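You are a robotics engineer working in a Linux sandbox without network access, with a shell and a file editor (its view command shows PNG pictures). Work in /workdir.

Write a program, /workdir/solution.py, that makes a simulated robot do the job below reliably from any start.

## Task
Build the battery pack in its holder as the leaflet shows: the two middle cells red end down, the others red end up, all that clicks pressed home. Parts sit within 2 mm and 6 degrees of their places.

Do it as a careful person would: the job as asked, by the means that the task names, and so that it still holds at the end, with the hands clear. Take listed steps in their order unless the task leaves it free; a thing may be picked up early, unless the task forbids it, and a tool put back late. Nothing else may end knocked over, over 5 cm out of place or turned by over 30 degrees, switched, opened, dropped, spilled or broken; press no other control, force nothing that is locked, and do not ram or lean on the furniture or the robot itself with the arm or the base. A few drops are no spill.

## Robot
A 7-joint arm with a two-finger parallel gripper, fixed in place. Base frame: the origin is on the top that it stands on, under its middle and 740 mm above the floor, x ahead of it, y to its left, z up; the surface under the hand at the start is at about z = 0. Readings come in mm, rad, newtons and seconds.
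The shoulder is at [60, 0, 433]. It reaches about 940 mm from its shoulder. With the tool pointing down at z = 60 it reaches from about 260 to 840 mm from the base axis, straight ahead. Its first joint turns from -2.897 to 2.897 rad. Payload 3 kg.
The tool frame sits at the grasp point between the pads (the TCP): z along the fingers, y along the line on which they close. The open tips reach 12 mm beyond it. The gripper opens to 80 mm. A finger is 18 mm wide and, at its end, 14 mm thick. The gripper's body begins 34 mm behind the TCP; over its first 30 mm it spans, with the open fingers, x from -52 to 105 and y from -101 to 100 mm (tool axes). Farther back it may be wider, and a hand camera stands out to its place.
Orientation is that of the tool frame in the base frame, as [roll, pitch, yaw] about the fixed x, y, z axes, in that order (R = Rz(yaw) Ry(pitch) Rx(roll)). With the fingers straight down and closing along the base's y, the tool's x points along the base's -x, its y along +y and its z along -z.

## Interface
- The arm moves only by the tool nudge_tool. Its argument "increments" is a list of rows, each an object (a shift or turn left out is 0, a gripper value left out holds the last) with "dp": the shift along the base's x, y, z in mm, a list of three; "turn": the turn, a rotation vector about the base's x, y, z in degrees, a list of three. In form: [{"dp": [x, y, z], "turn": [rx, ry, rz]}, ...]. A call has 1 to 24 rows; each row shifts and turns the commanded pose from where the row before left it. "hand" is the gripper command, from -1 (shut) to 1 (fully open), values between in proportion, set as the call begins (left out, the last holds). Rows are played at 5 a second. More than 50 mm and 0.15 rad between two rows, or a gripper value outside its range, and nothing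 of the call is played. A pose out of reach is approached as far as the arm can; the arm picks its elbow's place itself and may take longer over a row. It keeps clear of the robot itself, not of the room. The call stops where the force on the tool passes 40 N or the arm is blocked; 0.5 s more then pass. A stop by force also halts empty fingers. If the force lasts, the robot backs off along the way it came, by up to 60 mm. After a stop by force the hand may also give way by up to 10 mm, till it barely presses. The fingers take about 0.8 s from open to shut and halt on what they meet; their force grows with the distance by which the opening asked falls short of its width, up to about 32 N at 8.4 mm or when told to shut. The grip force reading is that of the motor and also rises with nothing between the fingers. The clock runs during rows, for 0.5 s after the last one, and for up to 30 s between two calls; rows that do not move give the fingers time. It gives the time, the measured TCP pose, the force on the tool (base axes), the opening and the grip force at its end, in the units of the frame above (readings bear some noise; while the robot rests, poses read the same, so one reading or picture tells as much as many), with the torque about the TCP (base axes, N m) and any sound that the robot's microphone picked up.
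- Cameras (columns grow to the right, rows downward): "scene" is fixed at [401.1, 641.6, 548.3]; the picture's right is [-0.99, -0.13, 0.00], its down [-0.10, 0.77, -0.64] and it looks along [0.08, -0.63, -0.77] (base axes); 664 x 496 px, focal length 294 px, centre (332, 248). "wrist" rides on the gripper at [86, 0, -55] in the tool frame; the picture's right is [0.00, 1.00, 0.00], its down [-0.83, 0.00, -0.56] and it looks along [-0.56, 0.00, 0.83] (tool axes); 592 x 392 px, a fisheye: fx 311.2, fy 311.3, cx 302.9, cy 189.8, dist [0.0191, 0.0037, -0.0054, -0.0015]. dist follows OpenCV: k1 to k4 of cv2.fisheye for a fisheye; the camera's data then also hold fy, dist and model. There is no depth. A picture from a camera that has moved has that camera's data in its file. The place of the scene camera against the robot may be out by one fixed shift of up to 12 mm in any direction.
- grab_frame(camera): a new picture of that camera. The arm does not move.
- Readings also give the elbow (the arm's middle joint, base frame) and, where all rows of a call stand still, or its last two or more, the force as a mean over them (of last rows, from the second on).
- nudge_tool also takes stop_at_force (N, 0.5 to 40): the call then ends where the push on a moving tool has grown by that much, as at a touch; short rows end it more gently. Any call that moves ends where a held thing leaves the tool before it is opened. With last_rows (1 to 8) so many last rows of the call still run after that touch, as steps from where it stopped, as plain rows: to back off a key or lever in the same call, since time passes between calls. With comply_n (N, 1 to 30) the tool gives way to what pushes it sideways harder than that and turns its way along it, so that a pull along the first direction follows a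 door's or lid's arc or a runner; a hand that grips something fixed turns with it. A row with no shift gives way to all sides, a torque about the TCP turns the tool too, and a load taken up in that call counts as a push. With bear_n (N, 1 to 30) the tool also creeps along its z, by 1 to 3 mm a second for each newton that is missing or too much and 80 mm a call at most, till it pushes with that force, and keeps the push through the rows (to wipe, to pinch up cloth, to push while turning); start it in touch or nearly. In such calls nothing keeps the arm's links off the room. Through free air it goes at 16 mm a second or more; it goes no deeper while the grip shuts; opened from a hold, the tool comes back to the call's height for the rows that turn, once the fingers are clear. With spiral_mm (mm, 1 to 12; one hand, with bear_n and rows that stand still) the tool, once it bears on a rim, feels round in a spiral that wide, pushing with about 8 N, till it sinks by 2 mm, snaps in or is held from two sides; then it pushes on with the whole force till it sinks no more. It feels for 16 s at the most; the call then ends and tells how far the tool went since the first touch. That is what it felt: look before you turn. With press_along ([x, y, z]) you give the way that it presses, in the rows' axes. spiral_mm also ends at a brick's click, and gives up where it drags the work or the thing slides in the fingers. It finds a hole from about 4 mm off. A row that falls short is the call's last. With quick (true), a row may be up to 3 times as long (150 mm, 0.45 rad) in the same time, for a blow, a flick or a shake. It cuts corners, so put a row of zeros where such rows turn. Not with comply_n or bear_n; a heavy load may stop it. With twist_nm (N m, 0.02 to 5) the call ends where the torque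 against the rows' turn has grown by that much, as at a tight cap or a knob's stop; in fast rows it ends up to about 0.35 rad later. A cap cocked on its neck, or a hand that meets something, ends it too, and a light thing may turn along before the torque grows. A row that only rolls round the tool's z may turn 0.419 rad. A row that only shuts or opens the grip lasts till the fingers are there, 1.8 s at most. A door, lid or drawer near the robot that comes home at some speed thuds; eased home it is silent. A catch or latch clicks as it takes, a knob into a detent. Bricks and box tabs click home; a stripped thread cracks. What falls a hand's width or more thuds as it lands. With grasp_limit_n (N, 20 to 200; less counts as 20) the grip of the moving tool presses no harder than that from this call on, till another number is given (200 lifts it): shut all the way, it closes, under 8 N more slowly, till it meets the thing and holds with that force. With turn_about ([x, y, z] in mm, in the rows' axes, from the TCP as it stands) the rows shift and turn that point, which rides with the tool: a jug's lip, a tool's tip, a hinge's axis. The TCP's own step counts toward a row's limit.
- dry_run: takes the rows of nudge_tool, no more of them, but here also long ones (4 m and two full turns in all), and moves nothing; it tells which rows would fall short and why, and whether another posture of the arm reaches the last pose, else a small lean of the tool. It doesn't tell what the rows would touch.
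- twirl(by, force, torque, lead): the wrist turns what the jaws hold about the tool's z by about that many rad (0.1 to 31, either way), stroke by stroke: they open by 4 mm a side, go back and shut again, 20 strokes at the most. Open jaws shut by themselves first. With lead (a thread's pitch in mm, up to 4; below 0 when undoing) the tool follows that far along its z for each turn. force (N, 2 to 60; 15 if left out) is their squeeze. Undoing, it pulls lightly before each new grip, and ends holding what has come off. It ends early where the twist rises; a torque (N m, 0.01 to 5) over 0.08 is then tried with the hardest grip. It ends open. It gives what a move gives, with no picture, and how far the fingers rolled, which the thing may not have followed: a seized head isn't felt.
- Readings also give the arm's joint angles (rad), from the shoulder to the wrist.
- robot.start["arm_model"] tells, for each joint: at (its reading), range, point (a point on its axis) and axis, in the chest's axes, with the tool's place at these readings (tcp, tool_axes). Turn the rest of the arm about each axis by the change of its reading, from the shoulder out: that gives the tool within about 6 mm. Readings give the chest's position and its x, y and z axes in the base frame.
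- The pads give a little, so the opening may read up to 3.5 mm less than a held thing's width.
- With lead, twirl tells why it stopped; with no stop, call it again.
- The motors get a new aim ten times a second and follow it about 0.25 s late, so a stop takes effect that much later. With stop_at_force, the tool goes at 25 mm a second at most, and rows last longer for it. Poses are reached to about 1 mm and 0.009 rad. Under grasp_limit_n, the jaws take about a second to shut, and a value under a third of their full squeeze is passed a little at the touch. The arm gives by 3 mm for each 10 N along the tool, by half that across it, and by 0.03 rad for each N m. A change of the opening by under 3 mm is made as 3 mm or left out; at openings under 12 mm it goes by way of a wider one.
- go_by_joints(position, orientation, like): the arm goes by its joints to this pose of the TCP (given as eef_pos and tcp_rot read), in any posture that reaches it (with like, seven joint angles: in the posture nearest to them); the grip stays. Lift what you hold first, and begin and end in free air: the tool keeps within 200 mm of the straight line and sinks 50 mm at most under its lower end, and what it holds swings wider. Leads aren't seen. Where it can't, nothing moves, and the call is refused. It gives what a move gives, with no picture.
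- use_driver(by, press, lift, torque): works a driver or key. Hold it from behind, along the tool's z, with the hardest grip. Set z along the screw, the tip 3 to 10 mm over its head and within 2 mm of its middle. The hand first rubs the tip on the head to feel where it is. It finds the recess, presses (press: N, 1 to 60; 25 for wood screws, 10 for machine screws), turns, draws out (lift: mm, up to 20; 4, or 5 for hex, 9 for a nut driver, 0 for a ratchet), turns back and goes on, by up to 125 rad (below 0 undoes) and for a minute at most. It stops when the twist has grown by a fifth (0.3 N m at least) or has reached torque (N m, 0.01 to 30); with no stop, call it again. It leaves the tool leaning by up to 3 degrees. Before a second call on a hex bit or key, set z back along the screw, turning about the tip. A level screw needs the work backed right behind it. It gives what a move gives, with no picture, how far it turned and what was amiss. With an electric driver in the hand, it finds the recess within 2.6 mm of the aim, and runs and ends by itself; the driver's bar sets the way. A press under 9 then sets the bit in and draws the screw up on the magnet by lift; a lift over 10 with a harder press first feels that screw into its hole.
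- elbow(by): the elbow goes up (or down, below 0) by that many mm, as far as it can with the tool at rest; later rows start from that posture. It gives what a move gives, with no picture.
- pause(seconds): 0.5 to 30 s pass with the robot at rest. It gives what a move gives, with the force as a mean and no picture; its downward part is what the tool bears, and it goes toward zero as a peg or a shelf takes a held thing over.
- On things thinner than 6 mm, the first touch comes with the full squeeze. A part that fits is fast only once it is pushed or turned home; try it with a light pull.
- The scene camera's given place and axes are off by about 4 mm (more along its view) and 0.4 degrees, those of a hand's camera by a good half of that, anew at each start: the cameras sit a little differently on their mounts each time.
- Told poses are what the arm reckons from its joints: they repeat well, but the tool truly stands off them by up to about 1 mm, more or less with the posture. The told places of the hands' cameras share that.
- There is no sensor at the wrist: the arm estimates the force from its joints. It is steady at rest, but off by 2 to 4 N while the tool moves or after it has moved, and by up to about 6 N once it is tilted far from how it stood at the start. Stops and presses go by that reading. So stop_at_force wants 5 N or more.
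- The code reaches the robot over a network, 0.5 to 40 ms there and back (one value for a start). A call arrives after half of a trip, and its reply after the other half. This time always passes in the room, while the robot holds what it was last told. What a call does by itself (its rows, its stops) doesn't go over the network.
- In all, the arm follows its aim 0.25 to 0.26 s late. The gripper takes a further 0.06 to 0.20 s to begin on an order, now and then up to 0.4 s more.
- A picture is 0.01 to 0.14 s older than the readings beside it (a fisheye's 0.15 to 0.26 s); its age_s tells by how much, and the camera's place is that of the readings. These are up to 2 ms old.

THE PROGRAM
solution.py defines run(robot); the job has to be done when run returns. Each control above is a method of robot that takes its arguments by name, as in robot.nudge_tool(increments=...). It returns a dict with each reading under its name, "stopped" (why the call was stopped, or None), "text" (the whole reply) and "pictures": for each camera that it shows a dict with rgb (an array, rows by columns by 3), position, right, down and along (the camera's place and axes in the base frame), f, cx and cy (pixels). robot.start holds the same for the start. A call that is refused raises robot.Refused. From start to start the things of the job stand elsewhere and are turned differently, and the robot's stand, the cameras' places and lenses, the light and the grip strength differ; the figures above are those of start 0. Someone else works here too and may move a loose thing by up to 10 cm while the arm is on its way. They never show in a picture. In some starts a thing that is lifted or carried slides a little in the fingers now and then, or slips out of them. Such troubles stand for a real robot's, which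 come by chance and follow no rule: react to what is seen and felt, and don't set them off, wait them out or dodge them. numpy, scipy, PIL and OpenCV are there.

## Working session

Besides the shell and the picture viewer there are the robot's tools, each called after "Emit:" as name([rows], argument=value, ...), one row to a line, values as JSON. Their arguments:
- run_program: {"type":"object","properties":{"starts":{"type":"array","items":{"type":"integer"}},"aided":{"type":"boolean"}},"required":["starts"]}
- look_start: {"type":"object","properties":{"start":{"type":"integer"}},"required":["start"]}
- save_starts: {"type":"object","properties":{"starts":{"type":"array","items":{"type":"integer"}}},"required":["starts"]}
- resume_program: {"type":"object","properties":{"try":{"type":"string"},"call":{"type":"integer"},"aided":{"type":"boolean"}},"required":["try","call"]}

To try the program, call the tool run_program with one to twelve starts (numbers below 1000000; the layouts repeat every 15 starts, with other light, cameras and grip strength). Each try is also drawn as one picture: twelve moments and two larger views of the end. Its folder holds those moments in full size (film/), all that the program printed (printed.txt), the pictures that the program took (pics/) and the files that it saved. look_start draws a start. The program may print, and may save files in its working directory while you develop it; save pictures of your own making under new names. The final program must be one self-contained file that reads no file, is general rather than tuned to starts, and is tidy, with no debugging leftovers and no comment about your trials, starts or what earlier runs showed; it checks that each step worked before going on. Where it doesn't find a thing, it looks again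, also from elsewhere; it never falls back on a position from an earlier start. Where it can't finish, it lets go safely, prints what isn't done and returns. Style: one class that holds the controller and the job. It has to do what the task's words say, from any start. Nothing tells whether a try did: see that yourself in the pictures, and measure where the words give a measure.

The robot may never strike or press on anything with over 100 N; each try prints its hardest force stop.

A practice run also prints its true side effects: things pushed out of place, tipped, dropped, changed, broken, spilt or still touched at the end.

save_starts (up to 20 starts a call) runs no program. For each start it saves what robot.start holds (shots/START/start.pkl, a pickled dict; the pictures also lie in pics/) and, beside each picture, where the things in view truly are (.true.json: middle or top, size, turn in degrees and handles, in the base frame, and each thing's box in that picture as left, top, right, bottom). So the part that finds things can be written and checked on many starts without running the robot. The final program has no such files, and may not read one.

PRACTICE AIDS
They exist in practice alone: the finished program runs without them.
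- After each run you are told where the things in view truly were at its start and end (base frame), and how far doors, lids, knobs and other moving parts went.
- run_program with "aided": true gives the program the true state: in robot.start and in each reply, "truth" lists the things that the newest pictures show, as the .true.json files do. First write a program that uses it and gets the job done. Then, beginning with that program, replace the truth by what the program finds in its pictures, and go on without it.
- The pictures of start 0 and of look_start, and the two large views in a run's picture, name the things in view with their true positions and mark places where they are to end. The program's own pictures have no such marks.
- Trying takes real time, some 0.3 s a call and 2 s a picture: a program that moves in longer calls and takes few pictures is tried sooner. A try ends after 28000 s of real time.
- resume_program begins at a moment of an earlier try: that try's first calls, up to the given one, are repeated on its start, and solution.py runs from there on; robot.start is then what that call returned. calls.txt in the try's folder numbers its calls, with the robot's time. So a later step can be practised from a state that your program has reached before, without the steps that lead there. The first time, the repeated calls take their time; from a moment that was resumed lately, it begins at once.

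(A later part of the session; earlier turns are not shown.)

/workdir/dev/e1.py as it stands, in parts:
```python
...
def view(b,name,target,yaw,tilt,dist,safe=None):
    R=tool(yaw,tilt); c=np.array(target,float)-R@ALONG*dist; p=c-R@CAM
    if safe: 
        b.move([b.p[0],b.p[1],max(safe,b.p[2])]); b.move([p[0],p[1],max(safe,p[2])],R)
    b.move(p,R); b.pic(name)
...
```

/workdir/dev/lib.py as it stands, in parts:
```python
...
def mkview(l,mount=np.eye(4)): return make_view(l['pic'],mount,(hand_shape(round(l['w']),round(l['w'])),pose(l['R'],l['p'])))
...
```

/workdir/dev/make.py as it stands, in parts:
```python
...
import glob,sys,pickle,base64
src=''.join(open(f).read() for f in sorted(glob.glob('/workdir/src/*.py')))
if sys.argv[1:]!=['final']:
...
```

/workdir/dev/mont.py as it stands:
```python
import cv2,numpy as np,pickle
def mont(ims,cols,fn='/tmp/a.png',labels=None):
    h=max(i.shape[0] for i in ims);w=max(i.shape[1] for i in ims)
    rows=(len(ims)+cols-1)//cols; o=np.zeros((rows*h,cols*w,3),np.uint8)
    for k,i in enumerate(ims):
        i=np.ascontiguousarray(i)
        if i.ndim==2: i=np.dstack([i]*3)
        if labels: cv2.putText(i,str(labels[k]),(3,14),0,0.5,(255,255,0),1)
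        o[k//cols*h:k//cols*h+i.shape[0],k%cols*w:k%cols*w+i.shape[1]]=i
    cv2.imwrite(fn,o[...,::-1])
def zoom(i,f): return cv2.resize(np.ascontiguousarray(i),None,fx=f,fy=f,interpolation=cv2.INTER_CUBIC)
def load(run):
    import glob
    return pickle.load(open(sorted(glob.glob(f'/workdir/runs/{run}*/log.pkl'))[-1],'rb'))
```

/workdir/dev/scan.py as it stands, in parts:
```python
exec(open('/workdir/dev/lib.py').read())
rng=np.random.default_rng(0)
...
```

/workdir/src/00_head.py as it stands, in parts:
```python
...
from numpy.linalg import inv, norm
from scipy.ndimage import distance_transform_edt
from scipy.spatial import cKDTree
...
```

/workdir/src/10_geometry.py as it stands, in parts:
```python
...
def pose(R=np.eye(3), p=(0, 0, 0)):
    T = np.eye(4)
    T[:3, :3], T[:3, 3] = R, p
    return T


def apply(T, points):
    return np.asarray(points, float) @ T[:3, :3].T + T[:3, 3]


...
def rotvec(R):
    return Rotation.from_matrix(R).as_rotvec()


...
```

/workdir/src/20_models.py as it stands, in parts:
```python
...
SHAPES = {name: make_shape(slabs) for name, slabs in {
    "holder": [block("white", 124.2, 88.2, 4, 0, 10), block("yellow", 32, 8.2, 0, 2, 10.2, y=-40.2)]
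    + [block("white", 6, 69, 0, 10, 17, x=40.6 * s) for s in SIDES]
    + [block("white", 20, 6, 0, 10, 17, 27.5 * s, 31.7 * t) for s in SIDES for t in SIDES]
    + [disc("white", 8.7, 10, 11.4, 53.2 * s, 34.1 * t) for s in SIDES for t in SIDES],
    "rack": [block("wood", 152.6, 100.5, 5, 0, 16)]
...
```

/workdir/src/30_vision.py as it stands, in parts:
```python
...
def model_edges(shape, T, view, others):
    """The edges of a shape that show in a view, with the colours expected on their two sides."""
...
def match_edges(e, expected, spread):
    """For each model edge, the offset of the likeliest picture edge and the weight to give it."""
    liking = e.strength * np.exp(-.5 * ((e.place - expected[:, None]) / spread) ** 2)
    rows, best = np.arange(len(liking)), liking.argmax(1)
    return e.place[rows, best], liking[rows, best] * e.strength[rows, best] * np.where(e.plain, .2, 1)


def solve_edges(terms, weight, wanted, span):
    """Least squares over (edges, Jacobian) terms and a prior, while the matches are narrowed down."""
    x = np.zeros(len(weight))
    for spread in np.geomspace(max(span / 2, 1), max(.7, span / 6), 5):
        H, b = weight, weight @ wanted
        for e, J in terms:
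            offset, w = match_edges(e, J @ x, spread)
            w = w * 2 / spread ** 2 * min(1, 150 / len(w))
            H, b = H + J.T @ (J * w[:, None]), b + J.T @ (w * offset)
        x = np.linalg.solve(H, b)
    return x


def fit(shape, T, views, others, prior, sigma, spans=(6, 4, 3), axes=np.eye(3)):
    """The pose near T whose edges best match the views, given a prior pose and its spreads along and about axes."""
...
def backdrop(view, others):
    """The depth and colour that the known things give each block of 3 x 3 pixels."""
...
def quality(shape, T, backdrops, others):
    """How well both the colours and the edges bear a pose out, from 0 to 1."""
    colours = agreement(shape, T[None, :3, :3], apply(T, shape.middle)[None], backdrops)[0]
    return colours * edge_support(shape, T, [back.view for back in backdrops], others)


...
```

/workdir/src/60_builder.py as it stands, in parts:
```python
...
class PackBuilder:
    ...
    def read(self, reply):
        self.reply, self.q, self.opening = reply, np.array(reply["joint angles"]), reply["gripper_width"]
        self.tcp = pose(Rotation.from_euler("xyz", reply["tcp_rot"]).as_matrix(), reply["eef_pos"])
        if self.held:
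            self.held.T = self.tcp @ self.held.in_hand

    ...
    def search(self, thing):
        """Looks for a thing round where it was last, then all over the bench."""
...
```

```bash
cd /workdir && head -40 runs/012_start4/printed.txt; ls runs/012_start4 runs/012_start4/film
```

```text
  find_holder@0 holder c=[551.7 196.    7.2] up=[-0. -0.  1.] yaw -180.0 mount [ 0.3 -0.3 -1.8] [-0.3  0.3  0.1] leaflet [-68. 211. -16.] [5s]
  survey@36 missing [] [38s]
=== do 0 foot call 63 t 72
  locate@63 foot c=[435.8 328.7   4.5] up=[ 0. -0.  1.] yaw 35.4 truth d=[ 1.8  0.7 -1.5] yaw -145.0 tilt 0 [2s]
  plan_insertion@70 w 56 gap 6 tcp(part) [-0.   0.  16.3] tilt 0 cam -0 [0s]
  pick@70 w 55.3 off [-0.6 -0.   0.1] [-0.   0.1 -0. ] [0s]
      83 nudge_tool {} [435.  328.5 130.1] F [ 0.2  1.8 -2.2] w 55.3  
      84 go_by_joints {} [550.8 195.5 130.3] F [-1.2  2.8 -1. ] w 55.3  
      85 nudge_tool {} [551.1 195.6  56.6] F [0.3 4.  0.5] w 55.3  
      86 pause {'seconds': 0.5} [551.2 195.6  57. ] F [0.4 4.1 0.6] w 55.3  
    hold q 0.62 moved [-0.1  1.2 -0.4] turned [ 0.4 -0.4  0.1]
      88 nudge_tool {} [550.9 194.8  35.3] F [0.  2.6 1.4] w 55.3  
      89 nudge_tool {} [551.8 194.7  36. ] F [0.9 2.3 0.6] w 55.3  
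      90 nudge_tool {} [551.7 194.9  36.1] F [-0.4  1.7  1.6] w 55.3  
      91 nudge_tool {} [550.1 194.6  35. ] F [-0.7  2.6  0.4] w 55.3  
      92 pause {'seconds': 0.5} [550.2 194.5  35.2] F [-0.7  2.7  0.4] w 55.3  
    hold q 0.54 moved [ 0.2 -0.1 -0.1] turned [ 0.  0. -0.]
      94 nudge_tool {} [551.6 194.9  36. ] F [ 1.6  2.1 -0.5] w 55.3  
      95 nudge_tool {} [550.9 194.   35.7] F [ 1.2  3.9 -0.8] w 55.3  
      96 nudge_tool {} [551.8 195.   35.8] F [0.1 3.1 0.8] w 55.3  
      97 nudge_tool {'stop_at_force': 8} [552.  194.9  25. ] F [-2.4  2.5  2.6] w 55.3 stopped in row 12: the force on the tool changed by as much as was asked; the commanded pose now lies on the row's line, as far along as the tool got 
      98 nudge_tool {'hand': 0.5574999999999999} [552.  194.9  25. ] F [-1.8  2.6  1.6] w 62.3  
      99 nudge_tool {} [551.6 194.5  84.9] F [ 0.1  1.1 -1.4] w 62.3  
  insert@82  [1s]
=== do 1 lower spacer call 99 t 144
  locate@99 lower spacer c=[568.9 360.7   8.3] up=[-0.  0.  1.] yaw -24.5 truth d=[ 1.9  0.7 -1.7] yaw -24.0 tilt 0 [2s]
  plan_insertion@105 w 50 gap 6 tcp(part) [ 0.  -0.  19.4] tilt 0 cam -0 [0s]
  pick@105 w 49.9 off [-0.1  0.1  0.1] [ 0.2 -0.1 -0.3] [0s]
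      118 nudge_tool {} [568.7 361.1  89.5] F [0.5 2.4 0. ] w 49.9  
      119 go_by_joints {} [551.2 195.3  90.4] F [0.1 2.6 1.7] w 49.8  
      120 nudge_tool {} [552.1 195.7  64.2] F [-1.9  2.7 -1.3] w 49.8  
      121 pause {'seconds': 0.5} [552.  195.7  64.4] F [-2.   2.6 -1.3] w 49.8  
    hold q 0.33 moved [ 0.6 -0.5  1.1] turned [0.1 1.4 0.2]
      123 nudge_tool {} [551.5 196.1  44.4] F [-1.   3.4  0.1] w 49.8  
      124 nudge_tool {} [551.4 196.2  44.6] F [-0.9  3.4  0. ] w 49.8  
      125 nudge_tool {} [553.1 196.6  44.5] F [-0.4 -0.2  0.9] w 49.8  
      126 nudge_tool {} [551.5 196.3  44.3] F [-1.1  3.   1.9] w 49.8  
      127 pause {'seconds': 0.5} [551.5 196.6  44.3] F [-1.1  3.   2. ] w 49.8  
    hold q 0.38 moved [-0.2  0.7  1.6] turned [-0.1  1.2 -0.8]
      129 nudge_tool {} [551.6 195.1  46.5] F [-0.2  3.  -0.2] w 49.8  
runs/012_start4:
calls.txt
film
film.png
log.pkl
pics
printed.txt
solution.py

runs/012_start4/film:
00_0s.png
01_10s.png
02_27s.png
03_37s.png
04_48s.png
05_60s.png
06_105s.png
07_117s.png
08_132s.png
09_147s.png
10_174s.png
11_184s.png
```

View /workdir/runs/012_start4/film.png

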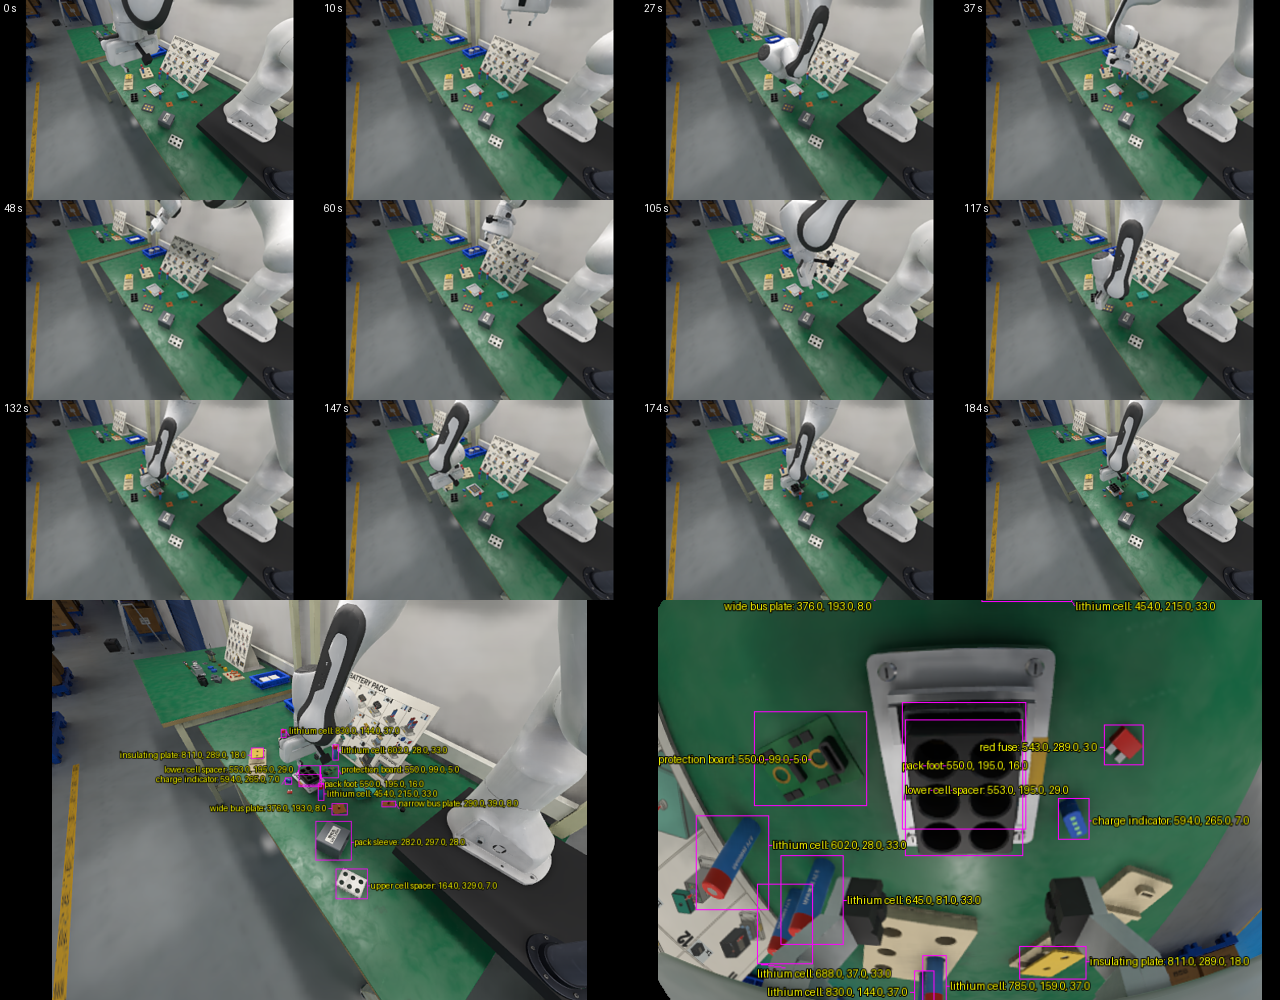

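```bash
cd /workdir && cat > /tmp/c.py <<'E'
import pickle,sys,numpy as np
from scipy.spatial.transform import Rotation as Ro
np.set_printoptions(precision=2,suppress=True,linewidth=200,floatmode='fixed')
L=pickle.load(open(sys.argv[1]+'/log.pkl','rb')); a,b=int(sys.argv[2]),int(sys.argv[3])
cmd=None
for n,name,k,r in L['calls']:
    if name=='grab_frame': continue
    p=np.array(r['eef_pos']); R=Ro.from_euler('xyz',r['tcp_rot'])
    if name=='go_by_joints': cmd=np.array(k['position']); cR=Ro.from_euler('xyz',k['orientation']); d=0*cmd
    elif name=='nudge_tool' and cmd is not None:
        d=sum(np.array(x.get('dp',[0,0,0])) for x in k['increments']); cmd=cmd+d
        for x in k['increments']: cR=Ro.from_rotvec(np.radians(x.get('turn',[0,0,0])))*cR
    else: d=np.zeros(3)
    if a<=n<=b: print(n,name[:5],len(k.get('increments',[])),'d',d,'p',p,'p-cmd',p-cmd,np.degrees((R*cR.inv()).as_rotvec()),'F',np.array(r['ft_force']),'t',r['time_s'],'S' if r['stopped'] else '')
E
python /tmp/c.py runs/012_start4 70 134
```

```text
71 nudge 3 d [0 0 0] p [435.40 329.50 104.30] p-cmd [-0.26 -0.28 -0.15] [-0.22  0.05 -0.10] F [0.90 4.20 0.20] t 114.3 
72 go_by 0 d [0.00 0.00 0.00] p [435.60 328.80  74.70] p-cmd [-0.19  0.05 -0.63] [ 0.06 -0.10 -0.11] F [-1.90  3.40  0.80] t 116.9 
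73 pause 0 d [0.00 0.00 0.00] p [435.70 328.70  76.10] p-cmd [-0.09 -0.05  0.77] [ 0.01 -0.06  0.00] F [-0.50  2.50  0.50] t 117.9 
75 nudge 2 d [ -0.08   0.24 -30.74] p [436.10 328.80  44.60] p-cmd [ 0.39 -0.19  0.01] [ 0.03 -0.12 -0.04] F [-1.50  2.20  0.50] t 119.1 
76 nudge 1 d [-0.48  0.14  0.76] p [435.00 329.40  45.50] p-cmd [-0.23  0.27  0.15] [ 0.05 -0.19 -0.07] F [0.20 2.30 0.10] t 119.8 
77 nudge 1 d [ 0.62 -0.46 -0.14] p [435.80 328.60  45.50] p-cmd [-0.05 -0.07  0.29] [ 0.04 -0.21 -0.11] F [-0.90  2.60  0.90] t 120.5 
78 nudge 1 d [-0.18  0.34 -0.14] p [435.70 328.70  45.50] p-cmd [ 0.04 -0.31  0.42] [ 0.06 -0.27 -0.15] F [-0.90  2.60  0.90] t 121.2 
79 nudge 6 d [ -0.06   0.25 -25.14] p [435.80 328.80  19.90] p-cmd [ 0.20 -0.45 -0.04] [ 0.04 -0.29 -0.19] F [0.70 1.70 3.00] t 122.9 
80 nudge 3 d [-0.16  0.15 -4.54] p [435.80 328.70  16.40] p-cmd [ 0.36 -0.70  1.00] [ 0.03 -0.31 -0.23] F [0.60 1.90 0.70] t 124.0 
81 nudge 3 d [0 0 0] p [435.40 328.30  15.50] p-cmd [-0.04 -1.10  0.10] [ 0.06 -0.36 -0.23] F [-0.60  0.50  1.80] t 125.5 
82 nudge 3 d [ 0.00  0.00 25.00] p [434.90 328.60  40.10] p-cmd [-0.54 -0.80 -0.30] [ 0.06 -0.36 -0.23] F [-1.10  1.40 -0.30] t 126.7 
83 nudge 3 d [ 0.00  0.00 89.90] p [435.00 328.50 130.10] p-cmd [-0.44 -0.90 -0.20] [ 0.03 -0.31 -0.23] F [ 0.20  1.80 -2.20] t 128.0 
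84 go_by 0 d [0.00 0.00 0.00] p [550.80 195.50 130.30] p-cmd [-0.32 -0.35  0.30] [-0.11 -0.00 -0.17] F [-1.20  2.80 -1.00] t 129.2 
85 nudge 4 d [  0.32   0.35 -73.12] p [551.10 195.60  56.60] p-cmd [-0.35 -0.60 -0.28] [-0.22  0.05 -0.10] F [0.30 4.00 0.50] t 130.6 
86 pause 0 d [0.00 0.00 0.00] p [551.20 195.60  57.00] p-cmd [-0.25 -0.60  0.12] [-0.22  0.05 -0.10] F [0.40 4.10 0.60] t 131.6 
88 nudge 3 d [ -0.04  -1.02 -21.26] p [550.90 194.80  35.30] p-cmd [-0.51 -0.39 -0.31] [ 0.00 -0.17 -0.11] F [0.00 2.60 1.40] t 133.0 
89 nudge 1 d [ 0.26 -0.22  0.44] p [551.80 194.70  36.00] p-cmd [ 0.14 -0.27 -0.05] [ 0.12  0.01 -0.11] F [0.90 2.30 0.60] t 133.7 
90 nudge 1 d [-0.64 -0.12 -0.26] p [551.70 194.90  36.10] p-cmd [0.68 0.05 0.31] [ 0.23  0.19 -0.11] F [-0.40  1.70  1.60] t 134.4 
91 nudge 1 d [-0.54 -0.32 -0.36] p [550.10 194.60  35.00] p-cmd [-0.38  0.06 -0.43] [ 0.06 -0.03 -0.05] F [-0.70  2.60  0.40] t 135.1 
92 pause 0 d [0.00 0.00 0.00] p [550.20 194.50  35.20] p-cmd [-0.28 -0.04 -0.23] [ 0.06 -0.03 -0.11] F [-0.70  2.70  0.40] t 136.2 
94 nudge 1 d [1.14 0.15 0.47] p [551.60 194.90  36.00] p-cmd [-0.01  0.21  0.09] [ 0.12  0.16 -0.00] F [ 1.60  2.10 -0.50] t 137.2 
95 nudge 1 d [-0.26 -0.25 -0.33] p [550.90 194.00  35.70] p-cmd [-0.45 -0.43  0.12] [-0.10 -0.06 -0.02] F [ 1.20  3.90 -0.80] t 137.9 
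96 nudge 1 d [ 0.44  0.65 -0.03] p [551.80 195.00  35.80] p-cmd [ 0.01 -0.08  0.24] [-0.04  0.07  0.08] F [0.10 3.10 0.80] t 138.6 
97 nudge 12 d [ -0.46  -0.35 -14.13] p [552.00 194.90  25.00] p-cmd [0.68 0.17 3.57] [-0.09  0.14  0.06] F [-2.40  2.50  2.60] t 141.5 S
98 nudge 3 d [0 0 0] p [552.00 194.90  25.00] p-cmd [0.68 0.17 3.57] [-0.09  0.14  0.06] F [-1.80  2.60  1.60] t 142.8 
99 nudge 4 d [ 0.42 -0.40 60.00] p [551.60 194.50  84.90] p-cmd [-0.14  0.17  3.47] [-0.09  0.14  0.06] F [ 0.10  1.10 -1.40] t 144.1 
100 go_by 0 d [0.00 0.00 0.00] p [567.50 360.30 108.80] p-cmd [-0.55 -0.34 -0.02] [-0.11  0.19 -0.00] F [ 1.50 -0.40  1.40] t 145.9 
101 pause 0 d [0.00 0.00 0.00] p [567.70 360.10 109.00] p-cmd [-0.35 -0.54  0.18] [-0.04  0.08 -0.01] F [ 1.40 -0.30  1.40] t 146.9 
103 go_by 0 d [0.00 0.00 0.00] p [569.50 360.00 108.70] p-cmd [-0.07  0.05 -0.12] [ 0.11  0.19 -0.06] F [-1.20  0.60  0.90] t 150.0 
104 pause 0 d [0.00 0.00 0.00] p [569.60 360.00 108.90] p-cmd [0.03 0.05 0.08] [ 0.15  0.14 -0.16] F [-1.10  0.50  0.90] t 151.0 
106 nudge 3 d [0 0 0] p [569.60 360.00 108.80] p-cmd [ 0.03  0.05 -0.02] [ 0.15  0.14 -0.16] F [-1.10  0.50  0.90] t 154.2 
107 go_by 0 d [0.00 0.00 0.00] p [568.90 360.00  78.00] p-cmd [ 0.01 -0.70  0.30] [-0.02  0.20 -0.01] F [-0.40  3.20  2.90] t 156.0 
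108 pause 0 d [0.00 0.00 0.00] p [568.70 360.00  77.80] p-cmd [-0.19 -0.70  0.10] [-0.02  0.20 -0.13] F [-0.50  3.20  2.80] t 157.0 
110 nudge 2 d [ -0.04   0.86 -30.17] p [569.00 361.50  48.20] p-cmd [ 0.15 -0.07  0.67] [-0.02 -0.26 -0.23] F [-0.20  0.50  0.80] t 158.2 
111 nudge 1 d [-0.34 -0.64 -0.57] p [568.60 360.40  47.00] p-cmd [ 0.09 -0.53  0.04] [-0.17 -0.03  0.25] F [-1.00  2.20  0.10] t 158.9 
112 nudge 1 d [0.06 0.46 0.63] p [569.00 360.80  47.70] p-cmd [ 0.43 -0.60  0.11] [ 0.17 -0.02 -0.14] F [-1.40 -0.30 -0.20] t 159.6 
113 nudge 1 d [-0.34  0.06 -0.07] p [568.80 360.70  47.20] p-cmd [ 0.58 -0.76 -0.33] [0.43 0.09 0.05] F [0.10 0.90 0.90] t 160.3 
114 nudge 5 d [ -0.15   0.18 -24.57] p [568.10 361.30  23.20] p-cmd [ 0.02 -0.34  0.24] [0.17 0.06 0.12] F [-1.10  2.70 -0.70] t 161.8 
115 nudge 4 d [ 0.55 -0.42 -5.57] p [568.60 360.50  16.80] p-cmd [-0.03 -0.71 -0.59] [-0.14  0.19  0.19] F [-0.60  3.40  1.20] t 163.1 
116 nudge 3 d [0 0 0] p [568.60 360.60  17.70] p-cmd [-0.03 -0.61  0.31] [-0.09  0.03 -0.15] F [-1.10  2.10  1.30] t 164.7 
117 nudge 3 d [ 0.00  0.00 25.00] p [568.80 360.70  42.60] p-cmd [ 0.17 -0.51  0.21] [-0.09  0.03 -0.15] F [0.40 1.50 0.40] t 165.8 
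118 nudge 2 d [ 0.00  0.00 47.40] p [568.70 361.10  89.50] p-cmd [ 0.07 -0.11 -0.29] [-0.09  0.03 -0.15] F [0.50 2.40 0.00] t 166.9 
119 go_by 0 d [0.00 0.00 0.00] p [551.20 195.30  90.40] p-cmd [-0.42 -0.46  0.40] [0.17 0.03 0.06] F [0.10 2.60 1.70] t 171.0 
120 nudge 2 d [  0.42   0.46 -26.07] p [552.10 195.70  64.20] p-cmd [ 0.06 -0.52  0.27] [0.34 0.06 0.12] F [-1.90  2.70 -1.30] t 171.9 
121 pause 0 d [0.00 0.00 0.00] p [552.00 195.70  64.40] p-cmd [-0.04 -0.52  0.47] [0.34 0.06 0.12] F [-2.00  2.60 -1.30] t 172.9 
123 nudge 3 d [ -0.06   0.52 -19.94] p [551.50 196.10  44.40] p-cmd [-0.48 -0.65  0.42] [ 0.13 -0.08 -0.05] F [-1.00  3.40  0.10] t 174.3 
124 nudge 1 d [0.44 0.12 0.06] p [551.40 196.20  44.60] p-cmd [-1.02 -0.67  0.56] [-0.08 -0.21 -0.23] F [-0.90  3.40  0.00] t 175.0 
125 nudge 1 d [ 0.54  0.02 -0.14] p [553.10 196.60  44.50] p-cmd [ 0.14 -0.29  0.61] [0.00 0.11 0.06] F [-0.40 -0.20  0.90] t 175.8 
126 nudge 1 d [-1.16 -0.38 -0.04] p [551.50 196.30  44.30] p-cmd [-0.30 -0.21  0.45] [-0.20 -0.03 -0.12] F [-1.10  3.00  1.90] t 176.5 
127 pause 0 d [0.00 0.00 0.00] p [551.50 196.60  44.30] p-cmd [-0.30  0.09  0.45] [-0.20 -0.03 -0.12] F [-1.10  3.00  2.00] t 177.5 
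129 nudge 1 d [-0.02 -1.10  1.73] p [551.60 195.10  46.50] p-cmd [-0.18 -0.31  0.92] [0.21 0.03 0.04] F [-0.20  3.00 -0.20] t 178.6 
130 nudge 1 d [-0.12  0.40 -0.47] p [551.20 195.40  45.00] p-cmd [-0.46 -0.41 -0.12] [-0.14  0.10  0.17] F [-1.30  1.30 -0.70] t 179.3 
131 nudge 1 d [0.28 0.10 1.03] p [551.10 195.40  46.70] p-cmd [-0.84 -0.51  0.55] [-0.02 -0.24 -0.14] F [-0.50  1.30 -1.60] t 180.0 
132 nudge 11 d [  0.38   0.10 -12.67] p [551.50 195.10  42.80] p-cmd [-0.83 -0.91  9.31] [-0.19 -0.64 -0.40] F [-0.60  0.00  3.00] t 181.7 S
133 nudge 3 d [0 0 0] p [551.60 195.10  42.80] p-cmd [-0.73 -0.91  9.31] [ 0.10 -0.24 -0.33] F [-0.30  1.40  2.70] t 183.0 
134 nudge 4 d [-2.71 -0.47 59.94] p [548.90 194.90 103.00] p-cmd [-0.72 -0.65  9.57] [ 0.10 -0.24 -0.45] F [ 0.00  2.60 -0.20] t 184.3 
```

```bash
cd /workdir && cat >> dev/lib.py <<'E'
def load(run): return pickle.load(open(glob.glob(f'/workdir/runs/{run}*/log.pkl')[0],'rb'))
def getview(l,mount=None):
    l=dict(l); l['pic']=dict(l['pic']); l['pic']['rgb']=cv2.imdecode(l['pic']['rgb'],1)
    return mkview(l,l['state']['mount'] if mount is None else mount)
def pic(L,n): return [l for l in L['pics'] if l['n']==n][0]
def things_of(S): return [(SHAPES[t['name']],t['T']) for t in S['things'] if t['T'] is not None]
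def crop(view,things,box=(190,130,420,350),k=3,gamma=.6):
    x0,y0,x1,y1=box
    im=cv2.resize(view.rgb[y0:y1,x0:x1].astype('uint8'),None,fx=k,fy=k,interpolation=cv2.INTER_CUBIC); im=(255*(im/255.)**gamma).astype('uint8')
    for i,(sh,T) in enumerate(things):
        if sh.radius>130: continue
        e=model_edges(sh,T,view,things[:i]+things[i+1:])
        for p,pl in zip(e.pixel,e.plain): cv2.circle(im,tuple((((p-[x0,y0]+.5)*k-.5)*16).astype(int)),8,(255,255,0) if pl else (255,0,255),-1,cv2.LINE_AA,4)
    return im
def save(ims,path='/tmp/a.png',cols=2):
    ims=list(ims)+[ims[0]*0]*(-len(ims)%cols)
    cv2.imwrite(path,np.vstack([np.hstack(ims[i:i+cols]) for i in range(0,len(ims),cols)])[...,::-1])
E
cat > dev/pic.py <<'E'
"""pic.py RUN n[r] ... [box=x0,y0,x1,y1] [k=3] [cols=2]   (r = raw)"""
exec(open('/workdir/dev/lib.py').read())
L=load(sys.argv[1]); o=dict(a.split('=') for a in sys.argv[2:] if '=' in a); ims=[]
for a in sys.argv[2:]:
    if '=' in a: continue
    l=pic(L,int(a.rstrip('r'))); v=getview(l)
    im=crop(v,[] if a[-1]=='r' else things_of(l['state']),eval(o.get('box','190,130,420,350')),float(o.get('k',3)),float(o.get('g',.6)))
    cv2.putText(im,a,(3,14),0,.5,(255,255,255),1,cv2.LINE_AA); ims.append(im)
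if ims: save(ims,cols=int(o.get('cols',min(2,len(ims)))))
else: print([l['n'] for l in L['pics']])
E
python dev/pic.py 012 93 109 122 128 box=190,110,420,350 k=2.6
```

```text
(no output)
```

View /tmp/a.png

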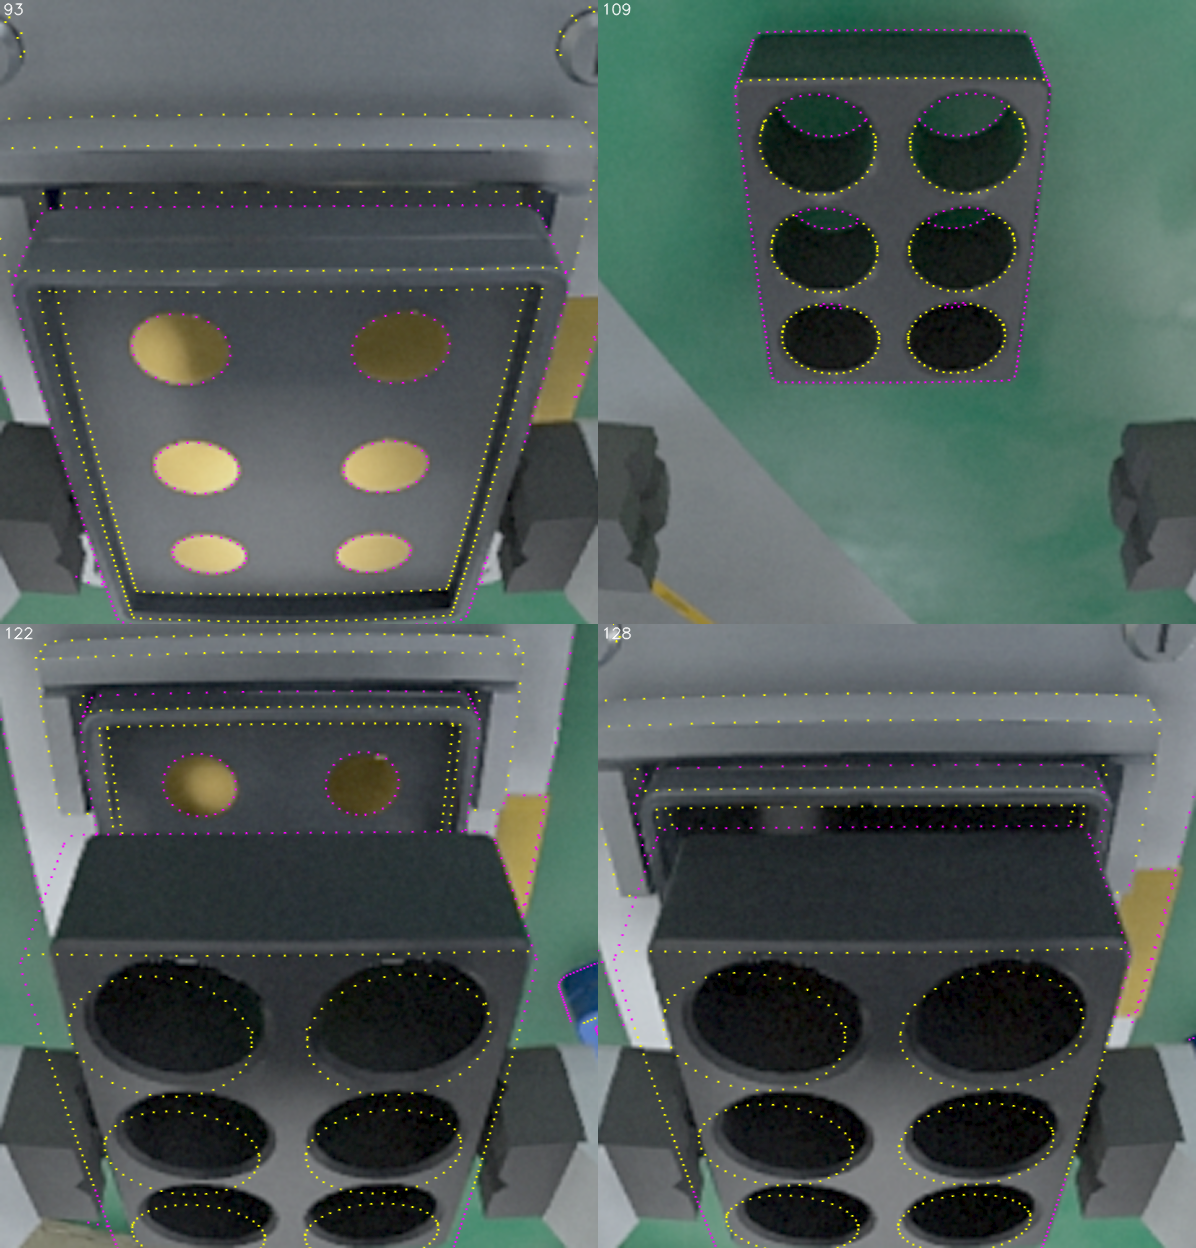

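```bash
cd /workdir && ls pics | head; ls runs; ls /tmp/*.png | head -50; grep -n -i "leaf" runs/00[2-8]*/printed.txt | head; python - <<'E'
import pickle
for r in ('004_start0','008_start5'):
    try:
        L=pickle.load(open(f'/workdir/runs/{r}/log.pkl','rb')); print(r,[l['name'] for l in L])
    except Exception as e: print(e)
E
```

```text
002_start1
003_start0
004_start0
005_start0
006_start7
007_start14
008_start5
009_start0
009_start1
009_start13
009_start3
009_start6
009_start8
010_start4
011_start4
012_start4
/tmp/a.png
/tmp/b.png
/tmp/m0.png
/tmp/m1.png
/tmp/m2.png
/tmp/s0.png
/tmp/s1.png
/tmp/s13.png
/tmp/s3.png
/tmp/s6.png
/tmp/s8.png
004_start0 ['leaf1', 'leaf2', 'leaf3', 'leaf4', 'leaf5', 'leaf6', 'leaf7', 'leaf8', 'leaf9', 'leaf10', 'leaf11', 'leaf12', 'leaf13', 'leaf14', 'leaf15', 'holder', 'holder', 'holder', 'lid', 'lid', 'lid', 'cap', 'cap', 'cap', 'foot', 'foot', 'foot', 'lower', 'lower', 'lower', 'cell', 'cell', 'cell', 'upper', 'upper', 'wide', 'wide', 'wide', 'narrow', 'narrow', 'narrow', 'board', 'board', 'board', 'fuse', 'fuse', 'fuse', 'ind', 'ind', 'sleeve', 'sleeve', 'insul', 'slot', 'slot', 'slot']
008_start5 ['holder', 'holder', 'holder', 'holder', 'holder', 'lid', 'lid', 'lid', 'lid', 'lid', 'lid', 'lid', 'lid', 'lid', 'cap', 'cap', 'cap', 'cap', 'cap', 'cap', 'foot', 'foot', 'foot', 'foot', 'foot', 'foot', 'foot', 'lower', 'lower', 'lower', 'lower', 'lower', 'lower', 'lower', 'lower', 'lower', 'upper', 'narrow', 'narrow', 'narrow', 'narrow', 'narrow', 'narrow', 'board', 'board', 'board', 'board', 'board', 'board', 'fuse', 'fuse', 'fuse', 'fuse', 'fuse', 'fuse', 'cell', 'cell', 'cell', 'cell', 'cell', 'cell', 'cell', 'cell', 'cell', 'cell', 'ind', 'insul', 'sleeve', 'sleeve', 'tray', 'tray', 'tray', 'tray', 'tray', 'tray', 'tray', 'tray',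 'rack', 'rack', 'rack', 'rack', 'rack', 'rack', 'rack', 'rack']
```

```bash
cd /workdir && python - <<'E'
exec(open('/workdir/dev/lib.py').read())
L=pickle.load(open('/workdir/runs/004_start0/log.pkl','rb'))
ims=[l['pic']['rgb'] for l in L[:15]]
ims=[cv2.resize(i[20:300,120:480],None,fx=1.1,fy=1.1,interpolation=cv2.INTER_CUBIC) for i in ims]
save(ims,cols=4)
E
```

```text
(no output)
```

View /tmp/a.png

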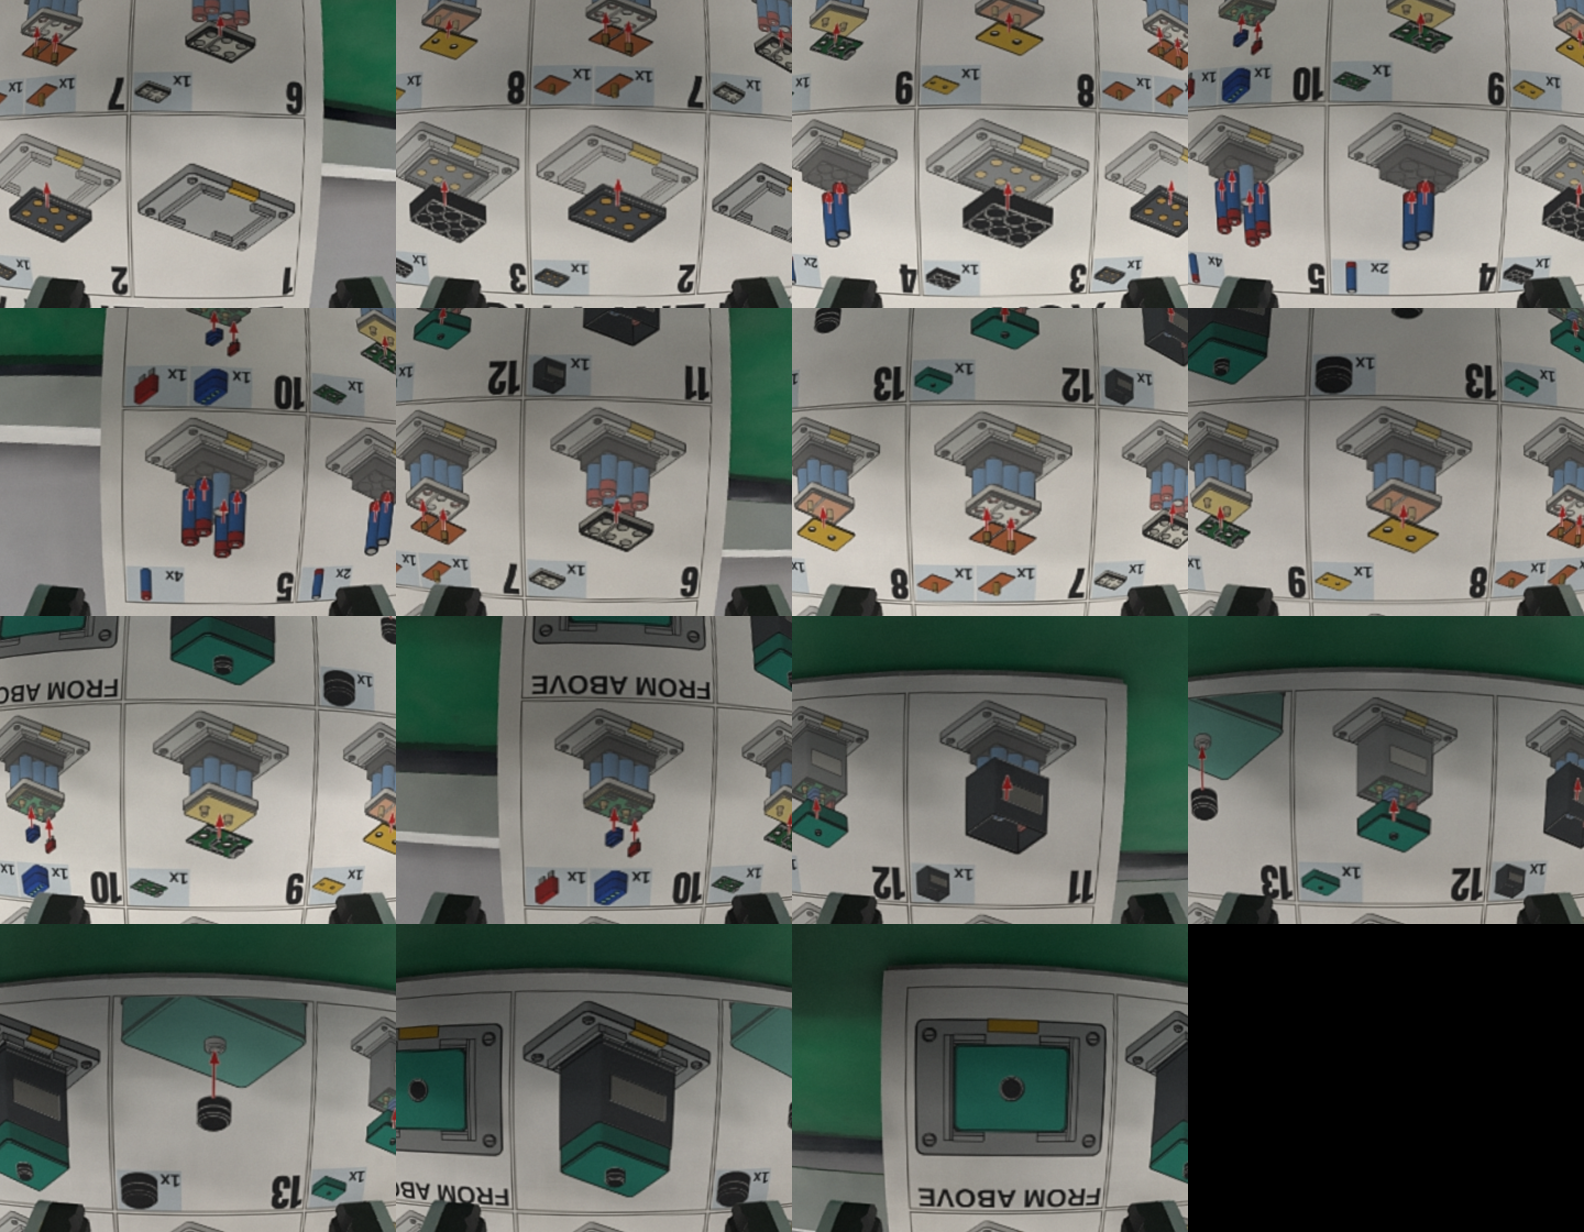

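```bash
cd /workdir
cp /tmp/c.py dev/calls.py
cat > dev/ed.py <<'E'
import glob,re
def sub(old,new,count=1):
    hits=[f for f in glob.glob('/workdir/src/*.py') if old in open(f).read()]
    assert len(hits)==1,(old,hits)
    s=open(hits[0]).read(); assert count==0 or s.count(old)==count,(old,s.count(old)); open(hits[0],'w').write(s.replace(old,new))
def redef(name,new):
    """replace a whole def (function or method)"""
    for f in glob.glob('/workdir/src/*.py'):
        s=open(f).read(); m=re.search(r'^( *)def %s\(.*\n(?:(?:\1 +.*)?\n)*'%name,s,re.M)
        if m and len(m.group(1))==len(new.lstrip('\n'))-len(new.lstrip('\n').lstrip(' ')) or (m and not new.strip()):
            tail=len(m.group(0))-len(m.group(0).rstrip('\n'))
            open(f,'w').write(s[:m.start()]+(new.strip('\n')+'\n'*tail if new.strip() else '')+s[m.end():]); return
    raise SystemExit('no def '+name)
E
python - <<'E'
exec(open('/workdir/dev/ed.py').read())
sub("from scipy.ndimage import distance_transform_edt","from scipy.ndimage import distance_transform_edt, grey_dilation")
redef('solve_edges','''
def search_edges(terms, weight, wanted, span):
    """The step that lays most model edges on picture edges, by a shrinking random search within the prior."""
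    rng, spread, best = np.random.default_rng(0), np.linalg.cholesky(inv(weight)), np.array([wanted, 0 * wanted])
    for shrink in np.geomspace(1.3, .1, 6):
        steps = np.vstack([best, best[np.arange(600) % len(best)] + rng.normal(size=(600, len(wanted))) @ spread.T * shrink])
        score = -.5 * ((steps - wanted) @ weight * (steps - wanted)).sum(1)
        for e, J in terms:
            soft = grey_dilation(e.strength, structure=-np.linspace(-.8, .8, 2 * int(2 + span * shrink / 3) + 1)[None] ** 2)
            columns = np.clip((steps @ J.T + span) * 2 + .5, 0, 4 * span).astype(int)
            score += soft[np.arange(len(J)), columns] @ np.where(e.plain, .4, 1) * min(1, 200 / len(J))
        best = steps[np.argsort(-score)[:int(4 + 20 * shrink)]]
    return best[0]


def solve_edges(terms, weight, wanted, span):
    """Least squares over (edges, Jacobian) terms and a prior, while the matches are narrowed down."""
    x = search_edges(terms, weight, wanted, span) if span > 6 else np.zeros(len(weight))
    for spread in np.geomspace(np.clip(span / 2, 1, 3), np.clip(span / 6, .7, 1.5), 5):
        H, b = weight, weight @ wanted
        for e, J in terms:
            offset, w = match_edges(e, J @ x, spread)
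            w = w * 2 / spread ** 2 * min(1, 150 / len(w))
            H, b = H + J.T @ (J * w[:, None]), b + J.T @ (w * offset)
        x = np.linalg.solve(H, b)
    return x
''')
E
cat > /tmp/h.py <<'E'
exec(open('/workdir/dev/lib.py').read())
L=load('012'); ims=[]
for n in 122,128:
    l=pic(L,n); v=getview(l); S=l['state']; t=S['things'][S['held'][0]]; sh=SHAPES[t['name']]
    T0=pose(l['R'],l['p'])@pic(L,122)['state']['things'][S['held'][0]]['in_hand']
    others=[(SHAPES[u['name']],u['T']) for u in S['things'] if u is not t]
    t0=time.time(); T=fit(sh,T0,[v],others,T0,[3,.7,3,.5,4,.7],(28,12,5,2),l['R']); print(time.time()-t0)
    print(l['R'].T@(apply(T,sh.middle)-apply(T0,sh.middle)),np.degrees(l['R'].T@rotvec(T[:3,:3]@T0[:3,:3].T)),quality(sh,T,[backdrop(v,others)],others))
    ims.append(crop(v,[(sh,T)],(190,170,420,370),2.6))
save(ims)
E
python /tmp/h.py
```

```text
0.17101311683654785
[-2.9   1.06  5.28] [-0.2   0.24  0.51] 0.6373831940706114
0.14330410957336426
[-2.54  1.18  5.21] [-0.13  0.37  0.39] 0.5642673478884359
```

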